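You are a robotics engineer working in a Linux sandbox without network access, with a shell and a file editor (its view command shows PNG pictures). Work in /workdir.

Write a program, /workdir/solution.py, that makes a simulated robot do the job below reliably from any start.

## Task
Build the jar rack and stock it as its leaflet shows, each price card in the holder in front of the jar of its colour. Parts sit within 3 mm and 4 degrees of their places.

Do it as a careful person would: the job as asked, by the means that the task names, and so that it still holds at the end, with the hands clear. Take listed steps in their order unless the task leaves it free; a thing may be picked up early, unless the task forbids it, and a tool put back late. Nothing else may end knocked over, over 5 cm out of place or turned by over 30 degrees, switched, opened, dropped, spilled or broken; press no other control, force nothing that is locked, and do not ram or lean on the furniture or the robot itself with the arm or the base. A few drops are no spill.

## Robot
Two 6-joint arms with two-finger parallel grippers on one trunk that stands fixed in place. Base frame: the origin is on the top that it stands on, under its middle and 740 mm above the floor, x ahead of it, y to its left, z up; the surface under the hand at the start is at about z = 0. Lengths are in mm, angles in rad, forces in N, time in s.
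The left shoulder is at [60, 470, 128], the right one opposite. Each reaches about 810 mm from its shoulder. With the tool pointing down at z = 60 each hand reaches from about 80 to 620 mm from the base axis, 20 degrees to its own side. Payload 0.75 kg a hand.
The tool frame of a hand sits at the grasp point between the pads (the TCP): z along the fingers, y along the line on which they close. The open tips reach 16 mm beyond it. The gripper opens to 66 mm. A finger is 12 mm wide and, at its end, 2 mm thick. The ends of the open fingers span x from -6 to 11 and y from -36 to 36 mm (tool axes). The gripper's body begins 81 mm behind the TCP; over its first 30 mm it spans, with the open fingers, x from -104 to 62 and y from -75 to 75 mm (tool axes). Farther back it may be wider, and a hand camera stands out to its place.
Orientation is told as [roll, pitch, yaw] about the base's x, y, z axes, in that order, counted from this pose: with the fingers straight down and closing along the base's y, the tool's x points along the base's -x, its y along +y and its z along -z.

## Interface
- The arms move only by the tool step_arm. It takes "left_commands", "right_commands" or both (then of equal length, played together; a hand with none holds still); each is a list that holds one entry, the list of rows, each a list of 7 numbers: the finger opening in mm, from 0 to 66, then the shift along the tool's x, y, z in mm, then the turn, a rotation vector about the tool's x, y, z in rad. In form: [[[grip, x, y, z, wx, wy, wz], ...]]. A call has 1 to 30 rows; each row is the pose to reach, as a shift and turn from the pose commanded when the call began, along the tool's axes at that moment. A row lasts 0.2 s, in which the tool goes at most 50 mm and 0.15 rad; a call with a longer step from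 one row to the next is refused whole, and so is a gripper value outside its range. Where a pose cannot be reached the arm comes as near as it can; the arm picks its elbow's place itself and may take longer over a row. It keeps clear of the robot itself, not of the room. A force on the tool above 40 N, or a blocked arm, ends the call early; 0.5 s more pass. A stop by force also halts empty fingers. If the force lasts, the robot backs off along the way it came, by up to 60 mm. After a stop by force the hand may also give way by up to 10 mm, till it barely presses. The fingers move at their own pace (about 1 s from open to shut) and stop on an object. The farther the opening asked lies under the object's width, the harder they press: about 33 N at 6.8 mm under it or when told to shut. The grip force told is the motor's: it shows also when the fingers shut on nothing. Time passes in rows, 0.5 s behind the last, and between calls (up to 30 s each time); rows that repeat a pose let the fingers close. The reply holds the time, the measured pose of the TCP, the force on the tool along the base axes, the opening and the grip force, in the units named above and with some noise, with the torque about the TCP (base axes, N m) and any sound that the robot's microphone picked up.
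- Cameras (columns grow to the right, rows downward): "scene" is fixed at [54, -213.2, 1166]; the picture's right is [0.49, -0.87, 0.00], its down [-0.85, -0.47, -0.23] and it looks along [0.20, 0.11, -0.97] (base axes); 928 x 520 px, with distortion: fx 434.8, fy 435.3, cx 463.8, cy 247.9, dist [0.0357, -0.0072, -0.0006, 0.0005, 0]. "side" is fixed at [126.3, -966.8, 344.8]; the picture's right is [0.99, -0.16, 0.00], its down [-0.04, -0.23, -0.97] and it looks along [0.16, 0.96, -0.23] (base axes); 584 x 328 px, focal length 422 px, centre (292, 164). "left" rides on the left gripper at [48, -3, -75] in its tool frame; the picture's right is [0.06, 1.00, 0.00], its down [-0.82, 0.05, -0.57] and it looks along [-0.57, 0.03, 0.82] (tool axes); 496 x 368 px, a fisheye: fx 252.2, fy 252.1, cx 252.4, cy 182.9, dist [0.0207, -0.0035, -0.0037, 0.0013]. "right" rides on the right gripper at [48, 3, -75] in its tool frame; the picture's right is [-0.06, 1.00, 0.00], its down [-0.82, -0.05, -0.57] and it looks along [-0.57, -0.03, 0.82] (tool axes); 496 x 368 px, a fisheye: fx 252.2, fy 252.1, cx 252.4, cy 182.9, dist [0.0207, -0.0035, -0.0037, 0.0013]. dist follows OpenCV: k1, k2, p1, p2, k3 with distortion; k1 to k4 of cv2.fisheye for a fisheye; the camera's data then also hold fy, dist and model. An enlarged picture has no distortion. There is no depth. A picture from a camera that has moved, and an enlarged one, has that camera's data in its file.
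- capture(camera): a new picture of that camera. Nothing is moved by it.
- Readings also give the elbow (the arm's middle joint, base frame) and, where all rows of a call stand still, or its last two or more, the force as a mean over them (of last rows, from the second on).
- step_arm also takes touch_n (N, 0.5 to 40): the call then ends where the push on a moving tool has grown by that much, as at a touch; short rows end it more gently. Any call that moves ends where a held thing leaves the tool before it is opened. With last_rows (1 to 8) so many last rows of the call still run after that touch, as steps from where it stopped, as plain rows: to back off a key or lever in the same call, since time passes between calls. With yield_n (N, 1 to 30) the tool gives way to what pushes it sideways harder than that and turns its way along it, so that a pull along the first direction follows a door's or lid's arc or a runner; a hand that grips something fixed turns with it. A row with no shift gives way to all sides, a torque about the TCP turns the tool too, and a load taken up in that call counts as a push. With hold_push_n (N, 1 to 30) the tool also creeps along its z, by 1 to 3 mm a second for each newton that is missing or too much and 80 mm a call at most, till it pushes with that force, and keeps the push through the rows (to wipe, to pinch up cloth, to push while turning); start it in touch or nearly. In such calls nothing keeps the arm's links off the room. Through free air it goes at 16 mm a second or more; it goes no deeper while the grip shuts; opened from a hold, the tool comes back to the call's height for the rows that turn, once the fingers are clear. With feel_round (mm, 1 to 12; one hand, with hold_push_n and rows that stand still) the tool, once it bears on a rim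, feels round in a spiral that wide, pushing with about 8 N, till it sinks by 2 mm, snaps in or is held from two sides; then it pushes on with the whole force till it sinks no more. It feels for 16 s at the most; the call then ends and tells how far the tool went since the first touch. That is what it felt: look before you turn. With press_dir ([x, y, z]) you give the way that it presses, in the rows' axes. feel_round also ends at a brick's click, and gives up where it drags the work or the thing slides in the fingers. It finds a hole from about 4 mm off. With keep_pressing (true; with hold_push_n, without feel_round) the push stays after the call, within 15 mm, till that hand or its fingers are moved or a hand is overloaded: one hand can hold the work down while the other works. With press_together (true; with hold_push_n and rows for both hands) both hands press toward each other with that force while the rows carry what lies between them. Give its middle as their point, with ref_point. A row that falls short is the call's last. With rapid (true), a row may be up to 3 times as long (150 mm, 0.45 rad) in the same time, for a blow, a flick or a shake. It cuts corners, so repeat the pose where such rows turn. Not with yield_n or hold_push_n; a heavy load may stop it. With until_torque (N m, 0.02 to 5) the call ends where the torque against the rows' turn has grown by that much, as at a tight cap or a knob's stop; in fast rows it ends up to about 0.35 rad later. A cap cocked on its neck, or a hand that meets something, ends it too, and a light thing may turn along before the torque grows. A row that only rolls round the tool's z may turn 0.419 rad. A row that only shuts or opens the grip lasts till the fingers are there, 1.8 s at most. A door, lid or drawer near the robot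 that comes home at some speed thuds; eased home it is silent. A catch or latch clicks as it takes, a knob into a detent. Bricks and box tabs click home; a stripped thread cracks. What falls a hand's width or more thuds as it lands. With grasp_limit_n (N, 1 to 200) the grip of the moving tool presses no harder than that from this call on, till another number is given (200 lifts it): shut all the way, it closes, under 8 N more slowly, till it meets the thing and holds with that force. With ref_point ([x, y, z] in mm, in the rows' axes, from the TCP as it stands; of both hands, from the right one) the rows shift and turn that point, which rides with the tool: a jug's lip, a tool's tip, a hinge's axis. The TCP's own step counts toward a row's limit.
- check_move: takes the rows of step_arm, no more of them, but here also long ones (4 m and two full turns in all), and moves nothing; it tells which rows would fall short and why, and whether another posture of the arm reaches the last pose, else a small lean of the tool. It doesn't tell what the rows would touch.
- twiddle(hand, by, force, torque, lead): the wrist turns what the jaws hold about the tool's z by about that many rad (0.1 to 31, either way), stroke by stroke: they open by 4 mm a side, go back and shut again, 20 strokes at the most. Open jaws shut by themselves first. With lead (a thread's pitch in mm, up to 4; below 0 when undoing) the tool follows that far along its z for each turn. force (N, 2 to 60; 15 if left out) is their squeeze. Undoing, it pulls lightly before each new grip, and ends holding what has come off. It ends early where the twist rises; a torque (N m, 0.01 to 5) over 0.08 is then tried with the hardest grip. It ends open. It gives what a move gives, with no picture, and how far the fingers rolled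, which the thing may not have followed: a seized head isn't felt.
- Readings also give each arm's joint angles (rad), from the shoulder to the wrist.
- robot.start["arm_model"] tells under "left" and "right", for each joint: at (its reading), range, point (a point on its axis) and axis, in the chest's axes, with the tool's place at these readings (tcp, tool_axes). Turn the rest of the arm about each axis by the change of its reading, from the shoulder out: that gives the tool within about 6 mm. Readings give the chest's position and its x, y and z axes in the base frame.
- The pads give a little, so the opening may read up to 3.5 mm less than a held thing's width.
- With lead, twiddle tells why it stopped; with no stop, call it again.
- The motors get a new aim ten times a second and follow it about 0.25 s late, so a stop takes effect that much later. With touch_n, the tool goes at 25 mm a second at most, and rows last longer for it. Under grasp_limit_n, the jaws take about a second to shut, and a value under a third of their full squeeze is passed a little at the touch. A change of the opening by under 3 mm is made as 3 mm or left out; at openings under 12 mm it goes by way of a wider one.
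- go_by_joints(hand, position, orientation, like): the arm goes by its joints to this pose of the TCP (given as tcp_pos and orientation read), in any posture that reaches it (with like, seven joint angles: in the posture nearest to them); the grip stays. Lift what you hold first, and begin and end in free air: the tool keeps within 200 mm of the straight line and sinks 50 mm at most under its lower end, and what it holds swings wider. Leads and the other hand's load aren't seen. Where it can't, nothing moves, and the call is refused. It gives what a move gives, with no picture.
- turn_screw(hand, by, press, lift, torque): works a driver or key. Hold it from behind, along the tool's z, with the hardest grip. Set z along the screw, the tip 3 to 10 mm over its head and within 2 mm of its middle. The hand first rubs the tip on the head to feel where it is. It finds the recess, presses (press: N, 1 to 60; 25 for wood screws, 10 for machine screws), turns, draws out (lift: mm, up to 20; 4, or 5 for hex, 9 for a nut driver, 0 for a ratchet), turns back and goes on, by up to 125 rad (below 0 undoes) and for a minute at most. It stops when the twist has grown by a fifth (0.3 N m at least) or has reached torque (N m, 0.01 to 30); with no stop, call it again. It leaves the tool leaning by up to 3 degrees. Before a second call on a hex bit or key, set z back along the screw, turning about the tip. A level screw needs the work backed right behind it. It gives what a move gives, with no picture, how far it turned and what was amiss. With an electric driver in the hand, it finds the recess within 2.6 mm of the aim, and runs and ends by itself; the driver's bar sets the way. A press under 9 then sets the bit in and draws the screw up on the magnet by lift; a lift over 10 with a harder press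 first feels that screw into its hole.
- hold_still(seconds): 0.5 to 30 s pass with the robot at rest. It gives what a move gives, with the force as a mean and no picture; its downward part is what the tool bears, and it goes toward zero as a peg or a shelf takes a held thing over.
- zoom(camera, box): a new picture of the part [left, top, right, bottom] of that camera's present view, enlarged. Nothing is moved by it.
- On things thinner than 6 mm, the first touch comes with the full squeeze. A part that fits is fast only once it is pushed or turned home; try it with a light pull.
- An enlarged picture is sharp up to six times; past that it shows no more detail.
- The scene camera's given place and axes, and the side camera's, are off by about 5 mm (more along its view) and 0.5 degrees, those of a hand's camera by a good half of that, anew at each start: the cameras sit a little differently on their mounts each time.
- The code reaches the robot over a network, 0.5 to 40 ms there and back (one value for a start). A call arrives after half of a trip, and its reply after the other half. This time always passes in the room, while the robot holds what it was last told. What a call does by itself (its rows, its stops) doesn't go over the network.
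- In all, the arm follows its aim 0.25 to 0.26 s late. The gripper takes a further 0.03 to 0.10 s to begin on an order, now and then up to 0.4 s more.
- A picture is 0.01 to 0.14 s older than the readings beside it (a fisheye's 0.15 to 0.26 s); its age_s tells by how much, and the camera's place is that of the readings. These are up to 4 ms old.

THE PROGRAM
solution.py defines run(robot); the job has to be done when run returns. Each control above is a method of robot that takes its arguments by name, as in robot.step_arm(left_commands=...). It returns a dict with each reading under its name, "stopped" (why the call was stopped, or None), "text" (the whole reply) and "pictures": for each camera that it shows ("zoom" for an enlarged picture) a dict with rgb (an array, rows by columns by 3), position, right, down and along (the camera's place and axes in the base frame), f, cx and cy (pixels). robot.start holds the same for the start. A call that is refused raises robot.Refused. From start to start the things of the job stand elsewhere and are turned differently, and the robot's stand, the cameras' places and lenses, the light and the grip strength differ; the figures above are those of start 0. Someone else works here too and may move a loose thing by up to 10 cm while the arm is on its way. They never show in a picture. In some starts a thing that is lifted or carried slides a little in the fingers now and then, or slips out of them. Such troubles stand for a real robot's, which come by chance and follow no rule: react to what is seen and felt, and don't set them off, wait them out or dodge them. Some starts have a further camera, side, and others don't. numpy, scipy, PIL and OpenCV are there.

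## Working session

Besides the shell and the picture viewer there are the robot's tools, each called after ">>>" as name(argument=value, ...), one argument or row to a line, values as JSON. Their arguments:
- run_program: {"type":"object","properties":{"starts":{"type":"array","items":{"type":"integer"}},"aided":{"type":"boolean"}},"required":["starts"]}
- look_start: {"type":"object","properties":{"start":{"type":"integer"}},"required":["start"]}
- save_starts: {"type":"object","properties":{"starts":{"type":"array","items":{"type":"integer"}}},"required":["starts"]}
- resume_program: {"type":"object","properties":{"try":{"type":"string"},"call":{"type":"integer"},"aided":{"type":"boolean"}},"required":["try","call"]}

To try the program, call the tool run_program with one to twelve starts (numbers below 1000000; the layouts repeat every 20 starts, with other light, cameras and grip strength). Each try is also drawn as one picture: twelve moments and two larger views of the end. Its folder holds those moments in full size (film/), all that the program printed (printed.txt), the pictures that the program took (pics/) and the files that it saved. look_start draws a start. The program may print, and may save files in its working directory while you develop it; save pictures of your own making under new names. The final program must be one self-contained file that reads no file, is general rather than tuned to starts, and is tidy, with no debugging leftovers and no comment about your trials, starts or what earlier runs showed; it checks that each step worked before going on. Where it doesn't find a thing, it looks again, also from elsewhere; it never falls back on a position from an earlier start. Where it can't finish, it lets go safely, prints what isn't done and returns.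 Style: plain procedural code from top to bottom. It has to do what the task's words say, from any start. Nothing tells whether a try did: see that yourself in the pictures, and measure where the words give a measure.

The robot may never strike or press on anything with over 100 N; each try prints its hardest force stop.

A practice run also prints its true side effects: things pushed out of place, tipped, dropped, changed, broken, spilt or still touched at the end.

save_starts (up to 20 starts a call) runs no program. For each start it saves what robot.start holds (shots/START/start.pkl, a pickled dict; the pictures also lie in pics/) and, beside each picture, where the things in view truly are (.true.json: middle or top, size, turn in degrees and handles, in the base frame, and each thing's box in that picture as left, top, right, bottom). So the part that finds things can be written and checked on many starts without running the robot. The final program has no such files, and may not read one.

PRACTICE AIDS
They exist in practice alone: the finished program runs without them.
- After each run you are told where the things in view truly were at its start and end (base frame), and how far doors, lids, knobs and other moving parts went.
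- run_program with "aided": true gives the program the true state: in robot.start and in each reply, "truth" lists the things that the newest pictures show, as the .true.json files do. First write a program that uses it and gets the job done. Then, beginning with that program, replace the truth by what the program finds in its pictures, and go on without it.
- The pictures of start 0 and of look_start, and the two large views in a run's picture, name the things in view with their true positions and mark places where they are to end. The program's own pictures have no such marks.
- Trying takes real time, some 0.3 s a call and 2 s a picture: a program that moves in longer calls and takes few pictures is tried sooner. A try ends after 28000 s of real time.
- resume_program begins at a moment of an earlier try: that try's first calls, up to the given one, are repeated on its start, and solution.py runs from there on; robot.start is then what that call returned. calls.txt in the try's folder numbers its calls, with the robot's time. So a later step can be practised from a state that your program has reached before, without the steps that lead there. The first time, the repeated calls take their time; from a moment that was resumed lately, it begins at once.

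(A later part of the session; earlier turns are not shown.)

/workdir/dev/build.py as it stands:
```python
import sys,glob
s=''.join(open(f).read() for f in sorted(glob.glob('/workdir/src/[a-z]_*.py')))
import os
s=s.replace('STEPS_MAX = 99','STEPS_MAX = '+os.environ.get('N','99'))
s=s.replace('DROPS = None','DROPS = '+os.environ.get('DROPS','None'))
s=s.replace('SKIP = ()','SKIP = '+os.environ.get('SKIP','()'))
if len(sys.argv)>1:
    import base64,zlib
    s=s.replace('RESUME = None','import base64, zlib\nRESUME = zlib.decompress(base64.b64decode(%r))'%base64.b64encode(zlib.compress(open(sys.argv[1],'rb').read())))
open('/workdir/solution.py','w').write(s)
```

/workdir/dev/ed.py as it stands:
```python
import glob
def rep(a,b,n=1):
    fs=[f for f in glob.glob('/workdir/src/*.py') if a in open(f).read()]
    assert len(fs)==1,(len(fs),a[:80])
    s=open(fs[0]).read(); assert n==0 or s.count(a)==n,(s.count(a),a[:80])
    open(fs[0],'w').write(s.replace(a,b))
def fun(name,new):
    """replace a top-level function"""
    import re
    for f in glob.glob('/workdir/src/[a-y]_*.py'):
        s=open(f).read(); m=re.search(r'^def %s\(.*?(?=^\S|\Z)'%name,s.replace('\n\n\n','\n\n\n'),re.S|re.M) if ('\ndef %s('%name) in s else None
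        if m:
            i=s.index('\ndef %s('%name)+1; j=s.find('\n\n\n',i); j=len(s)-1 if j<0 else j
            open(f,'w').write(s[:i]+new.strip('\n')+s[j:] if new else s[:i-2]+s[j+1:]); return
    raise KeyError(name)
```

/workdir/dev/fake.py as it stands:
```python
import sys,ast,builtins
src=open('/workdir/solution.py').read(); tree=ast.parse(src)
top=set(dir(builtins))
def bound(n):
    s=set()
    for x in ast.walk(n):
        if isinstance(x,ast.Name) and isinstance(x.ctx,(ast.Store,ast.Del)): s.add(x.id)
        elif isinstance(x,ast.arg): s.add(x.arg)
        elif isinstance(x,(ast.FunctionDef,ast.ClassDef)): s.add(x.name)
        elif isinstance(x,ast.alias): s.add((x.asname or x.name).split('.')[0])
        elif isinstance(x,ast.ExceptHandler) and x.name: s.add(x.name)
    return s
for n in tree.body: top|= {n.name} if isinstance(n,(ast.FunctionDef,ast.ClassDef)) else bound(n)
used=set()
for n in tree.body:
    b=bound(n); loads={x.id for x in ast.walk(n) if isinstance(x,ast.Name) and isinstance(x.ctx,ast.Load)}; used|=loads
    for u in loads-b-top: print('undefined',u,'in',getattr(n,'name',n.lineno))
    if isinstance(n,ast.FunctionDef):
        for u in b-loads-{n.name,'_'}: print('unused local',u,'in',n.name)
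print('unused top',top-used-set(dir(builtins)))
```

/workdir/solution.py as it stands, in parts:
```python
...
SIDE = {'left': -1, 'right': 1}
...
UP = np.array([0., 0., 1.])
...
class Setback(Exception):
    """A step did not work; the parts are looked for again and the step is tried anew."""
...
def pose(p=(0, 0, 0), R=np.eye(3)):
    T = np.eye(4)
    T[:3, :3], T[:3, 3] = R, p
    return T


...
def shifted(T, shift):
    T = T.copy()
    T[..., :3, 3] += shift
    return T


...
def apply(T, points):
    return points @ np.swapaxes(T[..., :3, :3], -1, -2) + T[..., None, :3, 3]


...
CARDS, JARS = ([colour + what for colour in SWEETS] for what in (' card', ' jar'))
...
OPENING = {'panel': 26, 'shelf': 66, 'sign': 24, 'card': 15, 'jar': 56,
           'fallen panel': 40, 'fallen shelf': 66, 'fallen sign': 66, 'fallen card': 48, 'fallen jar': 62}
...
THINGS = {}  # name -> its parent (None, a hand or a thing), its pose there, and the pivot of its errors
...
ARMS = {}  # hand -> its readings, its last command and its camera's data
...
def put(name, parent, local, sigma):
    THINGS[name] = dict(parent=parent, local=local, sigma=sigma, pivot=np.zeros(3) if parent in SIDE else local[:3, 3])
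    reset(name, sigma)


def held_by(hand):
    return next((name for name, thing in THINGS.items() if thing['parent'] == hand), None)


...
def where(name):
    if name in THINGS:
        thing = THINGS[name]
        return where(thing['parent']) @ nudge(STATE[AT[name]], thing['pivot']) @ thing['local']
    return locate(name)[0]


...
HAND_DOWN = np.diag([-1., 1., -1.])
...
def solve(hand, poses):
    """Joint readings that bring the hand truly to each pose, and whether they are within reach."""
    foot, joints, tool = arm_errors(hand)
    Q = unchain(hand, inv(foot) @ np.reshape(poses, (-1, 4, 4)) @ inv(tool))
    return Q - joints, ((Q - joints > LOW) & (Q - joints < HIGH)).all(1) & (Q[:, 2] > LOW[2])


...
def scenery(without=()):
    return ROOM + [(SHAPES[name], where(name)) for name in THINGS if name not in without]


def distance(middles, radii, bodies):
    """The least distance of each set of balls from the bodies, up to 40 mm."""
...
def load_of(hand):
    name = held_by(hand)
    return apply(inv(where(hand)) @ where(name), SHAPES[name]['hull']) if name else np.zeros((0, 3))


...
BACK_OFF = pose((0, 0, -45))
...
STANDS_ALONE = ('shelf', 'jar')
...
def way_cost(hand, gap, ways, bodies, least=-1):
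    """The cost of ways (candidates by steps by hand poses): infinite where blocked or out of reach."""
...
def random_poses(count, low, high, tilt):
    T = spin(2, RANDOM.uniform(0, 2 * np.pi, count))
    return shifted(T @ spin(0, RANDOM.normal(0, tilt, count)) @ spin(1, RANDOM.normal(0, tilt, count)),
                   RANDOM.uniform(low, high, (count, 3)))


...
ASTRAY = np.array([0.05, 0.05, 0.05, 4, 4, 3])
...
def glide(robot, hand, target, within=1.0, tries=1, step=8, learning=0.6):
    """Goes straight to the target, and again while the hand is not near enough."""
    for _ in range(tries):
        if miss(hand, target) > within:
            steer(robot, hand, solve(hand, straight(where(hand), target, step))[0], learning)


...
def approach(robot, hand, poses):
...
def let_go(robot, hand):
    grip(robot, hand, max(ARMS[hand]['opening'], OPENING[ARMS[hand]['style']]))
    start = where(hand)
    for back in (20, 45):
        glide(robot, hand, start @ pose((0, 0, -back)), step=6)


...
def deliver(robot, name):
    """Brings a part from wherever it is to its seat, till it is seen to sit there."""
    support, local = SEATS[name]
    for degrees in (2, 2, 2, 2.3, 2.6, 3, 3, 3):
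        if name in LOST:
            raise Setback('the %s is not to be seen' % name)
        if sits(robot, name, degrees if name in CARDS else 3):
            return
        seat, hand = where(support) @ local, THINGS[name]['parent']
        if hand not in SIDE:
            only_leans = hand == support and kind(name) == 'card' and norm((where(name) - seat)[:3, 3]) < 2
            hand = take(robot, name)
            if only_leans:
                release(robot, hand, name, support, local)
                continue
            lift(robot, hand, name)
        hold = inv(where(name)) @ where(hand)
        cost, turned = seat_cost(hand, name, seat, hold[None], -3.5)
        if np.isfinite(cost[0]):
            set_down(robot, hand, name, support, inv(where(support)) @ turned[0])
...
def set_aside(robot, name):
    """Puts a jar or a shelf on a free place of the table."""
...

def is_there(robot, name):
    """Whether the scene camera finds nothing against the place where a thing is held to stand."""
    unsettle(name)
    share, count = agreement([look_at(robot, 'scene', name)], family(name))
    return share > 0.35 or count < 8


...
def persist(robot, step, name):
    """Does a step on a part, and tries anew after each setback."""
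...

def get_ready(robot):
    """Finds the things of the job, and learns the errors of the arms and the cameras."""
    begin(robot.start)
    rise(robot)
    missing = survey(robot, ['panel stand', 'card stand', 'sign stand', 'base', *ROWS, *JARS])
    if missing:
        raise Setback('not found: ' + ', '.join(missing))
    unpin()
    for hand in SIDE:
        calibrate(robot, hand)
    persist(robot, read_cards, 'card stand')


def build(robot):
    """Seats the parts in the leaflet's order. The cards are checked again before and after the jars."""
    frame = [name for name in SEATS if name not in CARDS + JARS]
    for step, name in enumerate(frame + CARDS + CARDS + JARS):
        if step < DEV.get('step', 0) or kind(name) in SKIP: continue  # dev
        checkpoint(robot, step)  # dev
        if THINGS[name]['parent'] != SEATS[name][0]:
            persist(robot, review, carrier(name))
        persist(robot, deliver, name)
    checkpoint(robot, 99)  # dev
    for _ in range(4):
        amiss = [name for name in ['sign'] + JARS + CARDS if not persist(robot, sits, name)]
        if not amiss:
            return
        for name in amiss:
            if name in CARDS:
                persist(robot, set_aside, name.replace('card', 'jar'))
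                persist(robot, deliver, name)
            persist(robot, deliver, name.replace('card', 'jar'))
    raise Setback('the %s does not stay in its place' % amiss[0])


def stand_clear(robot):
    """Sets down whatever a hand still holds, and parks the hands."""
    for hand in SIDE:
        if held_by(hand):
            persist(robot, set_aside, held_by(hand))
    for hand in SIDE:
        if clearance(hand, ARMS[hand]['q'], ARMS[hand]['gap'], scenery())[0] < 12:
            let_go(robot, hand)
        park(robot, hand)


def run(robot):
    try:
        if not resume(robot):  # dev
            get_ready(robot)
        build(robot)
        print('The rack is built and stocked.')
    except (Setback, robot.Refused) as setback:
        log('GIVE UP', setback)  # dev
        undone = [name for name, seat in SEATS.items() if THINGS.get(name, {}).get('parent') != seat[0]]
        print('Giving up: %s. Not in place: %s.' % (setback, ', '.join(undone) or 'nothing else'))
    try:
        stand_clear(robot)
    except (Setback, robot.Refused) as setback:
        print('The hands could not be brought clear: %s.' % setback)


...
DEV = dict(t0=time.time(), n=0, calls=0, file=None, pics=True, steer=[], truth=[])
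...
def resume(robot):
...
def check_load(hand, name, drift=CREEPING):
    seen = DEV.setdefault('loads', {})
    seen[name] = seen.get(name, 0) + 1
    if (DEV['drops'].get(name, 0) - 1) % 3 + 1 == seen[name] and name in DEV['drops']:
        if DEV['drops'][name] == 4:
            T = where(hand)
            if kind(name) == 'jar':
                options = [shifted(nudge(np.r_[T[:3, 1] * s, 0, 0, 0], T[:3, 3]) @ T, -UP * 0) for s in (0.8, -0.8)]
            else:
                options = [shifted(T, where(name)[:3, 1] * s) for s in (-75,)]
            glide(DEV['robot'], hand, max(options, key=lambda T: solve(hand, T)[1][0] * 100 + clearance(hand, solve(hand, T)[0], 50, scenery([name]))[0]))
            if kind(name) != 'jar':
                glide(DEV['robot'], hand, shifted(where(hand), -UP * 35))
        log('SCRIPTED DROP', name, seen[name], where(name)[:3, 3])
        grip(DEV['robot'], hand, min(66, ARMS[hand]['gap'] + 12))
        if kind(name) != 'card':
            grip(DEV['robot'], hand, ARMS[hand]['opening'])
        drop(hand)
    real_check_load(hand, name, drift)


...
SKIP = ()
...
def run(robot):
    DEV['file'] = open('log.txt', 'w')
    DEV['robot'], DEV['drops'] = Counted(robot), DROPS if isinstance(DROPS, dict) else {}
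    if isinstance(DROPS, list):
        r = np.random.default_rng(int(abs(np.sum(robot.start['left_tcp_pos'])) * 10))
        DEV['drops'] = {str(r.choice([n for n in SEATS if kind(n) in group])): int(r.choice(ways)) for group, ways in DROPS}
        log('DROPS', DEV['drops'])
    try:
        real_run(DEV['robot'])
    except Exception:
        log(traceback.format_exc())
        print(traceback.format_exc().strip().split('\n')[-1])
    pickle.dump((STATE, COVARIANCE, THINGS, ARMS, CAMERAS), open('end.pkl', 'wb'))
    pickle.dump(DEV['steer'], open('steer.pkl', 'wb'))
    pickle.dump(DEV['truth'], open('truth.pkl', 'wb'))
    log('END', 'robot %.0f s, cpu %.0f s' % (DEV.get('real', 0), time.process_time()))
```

```bash
cd /workdir; cat > /tmp/x.py <<'EOF'
from ed import *
rep('''def is_there(robot, name):''','''def lay_down(robot, name):
    """Lets go of a held part on a free place of the table, as flat as the hand can lay it."""
    hand = THINGS[name]['parent']
    if hand not in SIDE or ARMS[hand]['style'] in STANDS_ALONE:
        return set_aside(robot, name) if hand in SIDE else None
    load, bodies = load_of(hand), scenery([name])
    poses = random_poses(3000, (110, -420, 0), (540, 420, 0), 0.5) @ pose(R=HAND_DOWN)
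    poses = shifted(poses, UP * (2 - apply(poses, load)[..., 2:].min(1)))
    poses = poses[solve(hand, poses)[1] & (distance(apply(poses, load), np.zeros(len(load)), bodies) > 35)][:300]
    ways = np.stack([shifted(poses, UP * 60), poses, poses @ BACK_OFF], 1)
    cost = way_cost(hand, OPENING[ARMS[hand]['style']], ways, bodies) + apply(poses, load)[..., 2].mean(1) / 4
    if not np.isfinite(cost).any():
        raise Setback('there is no room to lay the %s down' % name)
    approach(robot, hand, ways[cost.argmin()])
    glide(robot, hand, poses[cost.argmin()], 2, 2, 4)
    put(name, None, where(name), ASTRAY)
    let_go(robot, hand)


def is_there(robot, name):''')
rep('''    if hand not in SIDE or ARMS[hand]['style'] in STANDS_ALONE:
        return set_aside(robot, name) if hand in SIDE else None
''','''    if hand not in SIDE:
        return
''')
rep("persist(robot, set_aside, held_by(hand))","persist(robot, set_aside if ARMS[hand]['style'] in STANDS_ALONE else lay_down, held_by(hand))")
rep('''    seen[name] = seen.get(name, 0) + 1
''','''    seen[name] = seen.get(name, 0) + 1
    if DEV['drops'].get(name) == 7:
        raise KeyboardInterrupt
''')
rep('''DROPS = None
''','''real_build = build


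def build(robot):
    try:
        real_build(robot)
    except KeyboardInterrupt:
        raise Setback('test')


DROPS = None
''')
EOF
PYTHONPATH=dev python3 /tmp/x.py
cat > dev/final.py <<'EOF'
import glob,re
s=''.join(open(f).read() for f in sorted(glob.glob('/workdir/src/[a-y]_*.py')))
s=s.replace("        if not resume(robot):  # dev\n            get_ready(robot)\n","        get_ready(robot)\n")
s=s.replace("for step, name in enumerate(frame + CARDS + CARDS + JARS):","for name in frame + CARDS + CARDS + JARS:")
s=''.join(l for l in s.splitlines(True) if not l.rstrip().endswith('# dev'))
s=re.sub(r'\n{4,}','\n\n\n',s).rstrip('\n')+'\n'
open('/workdir/solution.py','w').write(s)
EOF
python3 dev/final.py; python3 dev/fake.py; wc solution.py; grep -n "log(\|DEV\|trace" solution.py; awk 'length>125' solution.py | wc -l
DROPS="[(['panel','sign','card'],[7])]" python3 dev/build.py; sed -i "s/^DROPS = .*/DROPS = {n:7 for n in SEATS}/; s/^SKIP = .*/SKIP = ()/" solution.py
python3 - <<'EOF'
s=open('/workdir/solution.py').read()
s=s.replace("    DEV['file'] = open('log.txt', 'w')\n","    global SKIP\n    SKIP = [(), ('panel','shelf'), ('panel','shelf','sign')][int(abs(np.sum(robot.start['left_tcp_pos'])) * 10) % 3]\n    DEV['file'] = open('log.txt', 'w')\n")
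open('/workdir/solution.py','w').write(s)
EOF
```

```text
unused local count in inspect
unused local count in misfit
unused top {'run'}
 1964 13280 98490 solution.py
668:        light = np.log(rgb.mean(2) + 5)
1815:    return np.log(cv2.remap(view['image'], np.float32(project(view, apply(T, points)))[None], None, cv2.INTER_LINEAR)[0] + 10)
15
```

>>> run_program(
  starts=[2,6,8,11],
)

```text
start 2: the program ran to its end; ended at 179 s after 86 calls; force stops 0; side effects: none; picture: runs/034_start2/film.png
truly, at the start (base frame, mm): jar rack base middle [245.0, -20.0, 15.0], turned 157.0 degrees; stepped side panel middle [526.0, 247.0, 104.0], turned -97.0 degrees; stepped side panel middle [517.0, 178.0, 104.0], turned -97.0 degrees; jar shelf middle [326.0, 360.0, 9.0], turned 83.0 degrees; jar shelf middle [581.0, 339.0, 9.0], turned -3.0 degrees; rack sign middle [472.0, -17.0, 36.0], turned -80.0 degrees; red sweet jar middle [320.0, -335.0, 30.0], turned -95.0 degrees; red price card middle [419.0, -382.0, 25.0], turned -100.0 degrees; yellow sweet jar middle [198.0, -248.0, 30.0], turned -125.0 degrees; yellow price card middle [461.0, -389.0, 25.0], turned -100.0 degrees; green sweet jar middle [307.0, -202.0, 30.0], turned -110.0 degrees; green price card middle [442.0, -248.0, 25.0], turned -100.0 degrees; purple sweet jar middle [235.0, -433.0, 30.0], turned -71.0 degrees; purple price card middle [473.0, -322.0, 25.0], turned -100.0 degrees; pink sweet jar middle [312.0, -416.0, 30.0], turned -145.0 degrees; pink price card middle [430.0, -315.0, 25.0], turned -100.0 degrees
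truly, at the end (base frame, mm): jar rack base middle [245.0, -20.0, 15.0], turned 157.0 degrees; stepped side panel middle [526.0, 247.0, 104.0], turned -97.0 degrees; stepped side panel middle [517.0, 178.0, 104.0], turned -97.0 degrees; jar shelf middle [326.0, 360.0, 9.0], turned 83.0 degrees; jar shelf middle [581.0, 339.0, 9.0], turned -3.0 degrees; rack sign middle [167.0, -184.0, 10.0], turned 25.0 degrees; red sweet jar middle [320.0, -335.0, 30.0], turned -95.0 degrees; red price card middle [419.0, -382.0, 25.0], turned -100.0 degrees; yellow sweet jar middle [198.0, -248.0, 30.0], turned -125.0 degrees; yellow price card middle [461.0, -389.0, 25.0], turned -100.0 degrees; green sweet jar middle [307.0, -202.0, 30.0], turned -110.0 degrees; green price card middle [442.0, -248.0, 25.0], turned -100.0 degrees; purple sweet jar middle [235.0, -433.0, 30.0], turned -71.0 degrees; purple price card middle [473.0, -322.0, 25.0], turned -100.0 degrees; pink sweet jar middle [312.0, -416.0, 30.0], turned -145.0 degrees; pink price card middle [430.0, -315.0, 25.0], turned -100.0 degrees
Giving up: test. Not in place: panel 2, panel 1, shelf 1, shelf 2, sign, purple card, pink card, blue card, red card, yellow card, green card, purple jar, pink jar, blue jar, red jar, yellow jar, green jar.

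start 6: the program ran to its end; ended at 168 s after 81 calls; force stops 0; side effects: none; picture: runs/034_start6/film.png
truly, at the start (base frame, mm): jar rack base middle [194.0, -120.0, 15.0], turned -75.0 degrees; stepped side panel middle [460.0, 202.0, 104.0], turned -62.0 degrees; stepped side panel middle [493.0, 140.0, 104.0], turned -62.0 degrees; jar shelf middle [299.0, 272.0, 9.0], turned -78.0 degrees; jar shelf middle [140.0, 228.0, 9.0], turned -89.0 degrees; rack sign middle [388.0, -160.0, 36.0], turned -84.0 degrees; red sweet jar middle [340.0, -433.0, 30.0], turned -84.0 degrees; red price card middle [451.0, -485.0, 25.0], turned -92.0 degrees; yellow sweet jar middle [250.0, -334.0, 30.0], turned 162.0 degrees; yellow price card middle [494.0, -486.0, 25.0], turned -92.0 degrees; green sweet jar middle [359.0, -363.0, 30.0], turned -84.0 degrees; green price card middle [455.0, -349.0, 25.0], turned -92.0 degrees; purple sweet jar middle [212.0, -536.0, 30.0], turned -92.0 degrees; purple price card middle [496.0, -419.0, 25.0], turned -92.0 degrees; pink sweet jar middle [348.0, -545.0, 30.0], turned -101.0 degrees; pink price card middle [453.0, -417.0, 25.0], turned -92.0 degrees
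truly, at the end (base frame, mm): jar rack base middle [194.0, -120.0, 15.0], turned -75.0 degrees; stepped side panel middle [460.0, 202.0, 104.0], turned -62.0 degrees; stepped side panel middle [493.0, 140.0, 104.0], turned -62.0 degrees; jar shelf middle [299.0, 272.0, 9.0], turned -78.0 degrees; jar shelf middle [140.0, 228.0, 9.0], turned -89.0 degrees; rack sign middle [434.0, -112.0, 2.0], turned 110.0 degrees; red sweet jar middle [340.0, -433.0, 30.0], turned -84.0 degrees; red price card middle [451.0, -485.0, 25.0], turned -92.0 degrees; yellow sweet jar middle [250.0, -334.0, 30.0], turned 162.0 degrees; yellow price card middle [494.0, -486.0, 25.0], turned -92.0 degrees; green sweet jar middle [359.0, -363.0, 30.0], turned -84.0 degrees; green price card middle [455.0, -349.0, 25.0], turned -92.0 degrees; purple sweet jar middle [212.0, -536.0, 30.0], turned -92.0 degrees; purple price card middle [496.0, -419.0, 25.0], turned -92.0 degrees; pink sweet jar middle [348.0, -545.0, 30.0], turned -101.0 degrees; pink price card middle [453.0, -417.0, 25.0], turned -92.0 degrees
Giving up: test. Not in place: panel 2, panel 1, shelf 1, shelf 2, sign, purple card, pink card, blue card, red card, yellow card, green card, purple jar, pink jar, blue jar, red jar, yellow jar, green jar.

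start 8: the program ran to its end; ended at 160 s after 78 calls; force stops 0; side effects: none; picture: runs/034_start8/film.png
truly, at the start (base frame, mm): jar rack base middle [223.0, -2.0, 15.0], turned -168.0 degrees; stepped side panel middle [557.0, 267.0, 104.0], turned -105.0 degrees; stepped side panel middle [539.0, 200.0, 104.0], turned -105.0 degrees; jar shelf middle [216.0, 377.0, 9.0], turned 96.0 degrees; jar shelf middle [363.0, 351.0, 9.0], turned -100.0 degrees; rack sign middle [476.0, -47.0, 36.0], turned -82.0 degrees; red sweet jar middle [338.0, -304.0, 30.0], turned -79.0 degrees; red price card middle [394.0, -373.0, 25.0], turned -89.0 degrees; yellow sweet jar middle [253.0, -160.0, 30.0], turned -68.0 degrees; yellow price card middle [437.0, -373.0, 25.0], turned -89.0 degrees; green sweet jar middle [298.0, -230.0, 30.0], turned -96.0 degrees; green price card middle [393.0, -237.0, 25.0], turned -89.0 degrees; purple sweet jar middle [182.0, -351.0, 30.0], turned 129.0 degrees; purple price card middle [436.0, -305.0, 25.0], turned -89.0 degrees; pink sweet jar middle [291.0, -436.0, 30.0], turned -77.0 degrees; pink price card middle [394.0, -305.0, 25.0], turned -89.0 degrees
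truly, at the end (base frame, mm): jar rack base middle [223.0, -2.0, 15.0], turned -168.0 degrees; stepped side panel middle [557.0, 267.0, 104.0], turned -105.0 degrees; stepped side panel middle [198.0, 238.0, 4.0], turned -170.0 degrees; jar shelf middle [216.0, 377.0, 9.0], turned 96.0 degrees; jar shelf middle [363.0, 351.0, 9.0], turned -100.0 degrees; rack sign middle [476.0, -47.0, 36.0], turned -82.0 degrees; red sweet jar middle [338.0, -304.0, 30.0], turned -79.0 degrees; red price card middle [394.0, -373.0, 25.0], turned -89.0 degrees; yellow sweet jar middle [253.0, -160.0, 30.0], turned -68.0 degrees; yellow price card middle [437.0, -373.0, 25.0], turned -89.0 degrees; green sweet jar middle [298.0, -230.0, 30.0], turned -96.0 degrees; green price card middle [393.0, -237.0, 25.0], turned -89.0 degrees; purple sweet jar middle [182.0, -351.0, 30.0], turned 129.0 degrees; purple price card middle [436.0, -305.0, 25.0], turned -89.0 degrees; pink sweet jar middle [291.0, -436.0, 30.0], turned -77.0 degrees; pink price card middle [394.0, -305.0, 25.0], turned -89.0 degrees
Giving up: test. Not in place: panel 2, panel 1, shelf 1, shelf 2, sign, purple card, pink card, blue card, red card, yellow card, green card, purple jar, pink jar, blue jar, red jar, yellow jar, green jar.

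start 11: the program ran to its end; ended at 193 s after 86 calls; force stops 0; side effects: none; picture: runs/034_start11/film.png
truly, at the start (base frame, mm): jar rack base middle [202.0, -193.0, 15.0], turned 5.0 degrees; stepped side panel middle [517.0, 209.0, 104.0], turned -110.0 degrees; stepped side panel middle [493.0, 143.0, 104.0], turned -110.0 degrees; jar shelf middle [240.0, -1.0, 9.0], turned 7.0 degrees; jar shelf middle [306.0, 224.0, 9.0], turned -87.0 degrees; rack sign middle [537.0, -72.0, 36.0], turned -58.0 degrees; red sweet jar middle [328.0, -405.0, 30.0], turned -85.0 degrees; red price card middle [473.0, -496.0, 25.0], turned -68.0 degrees; yellow sweet jar middle [180.0, -344.0, 30.0], turned -105.0 degrees; yellow price card middle [513.0, -480.0, 25.0], turned -68.0 degrees; green sweet jar middle [405.0, -239.0, 30.0], turned -91.0 degrees; green price card middle [423.0, -369.0, 25.0], turned -68.0 degrees; purple sweet jar middle [225.0, -502.0, 30.0], turned -94.0 degrees; purple price card middle [488.0, -417.0, 25.0], turned -68.0 degrees; pink sweet jar middle [322.0, -529.0, 30.0], turned -103.0 degrees; pink price card middle [448.0, -432.0, 25.0], turned -68.0 degrees
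truly, at the end (base frame, mm): jar rack base middle [202.0, -193.0, 15.0], turned 5.0 degrees; stepped side panel middle [516.0, 209.0, 104.0], turned -110.0 degrees; stepped side panel middle [145.0, 192.0, 4.0], turned -29.0 degrees; jar shelf middle [240.0, -1.0, 9.0], turned 7.0 degrees; jar shelf middle [306.0, 224.0, 9.0], turned -87.0 degrees; rack sign middle [537.0, -72.0, 36.0], turned -58.0 degrees; red sweet jar middle [328.0, -405.0, 30.0], turned -85.0 degrees; red price card middle [473.0, -496.0, 25.0], turned -68.0 degrees; yellow sweet jar middle [180.0, -344.0, 30.0], turned -105.0 degrees; yellow price card middle [513.0, -480.0, 25.0], turned -68.0 degrees; green sweet jar middle [405.0, -239.0, 30.0], turned -91.0 degrees; green price card middle [423.0, -369.0, 25.0], turned -68.0 degrees; purple sweet jar middle [225.0, -502.0, 30.0], turned -94.0 degrees; purple price card middle [488.0, -417.0, 25.0], turned -68.0 degrees; pink sweet jar middle [322.0, -529.0, 30.0], turned -103.0 degrees; pink price card middle [448.0, -432.0, 25.0], turned -68.0 degrees
Giving up: test. Not in place: panel 2, panel 1, shelf 1, shelf 2, sign, purple card, pink card, blue card, red card, yellow card, green card, purple jar, pink jar, blue jar, red jar, yellow jar, green jar.
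```

```bash
cd /workdir; python3 dev/build.py; rm -rf /tmp/src_035; cp -r src /tmp/src_035; df -h /workdir | tail -1
```

```text
/dev/vda        252G   17G   65G  21% /
```

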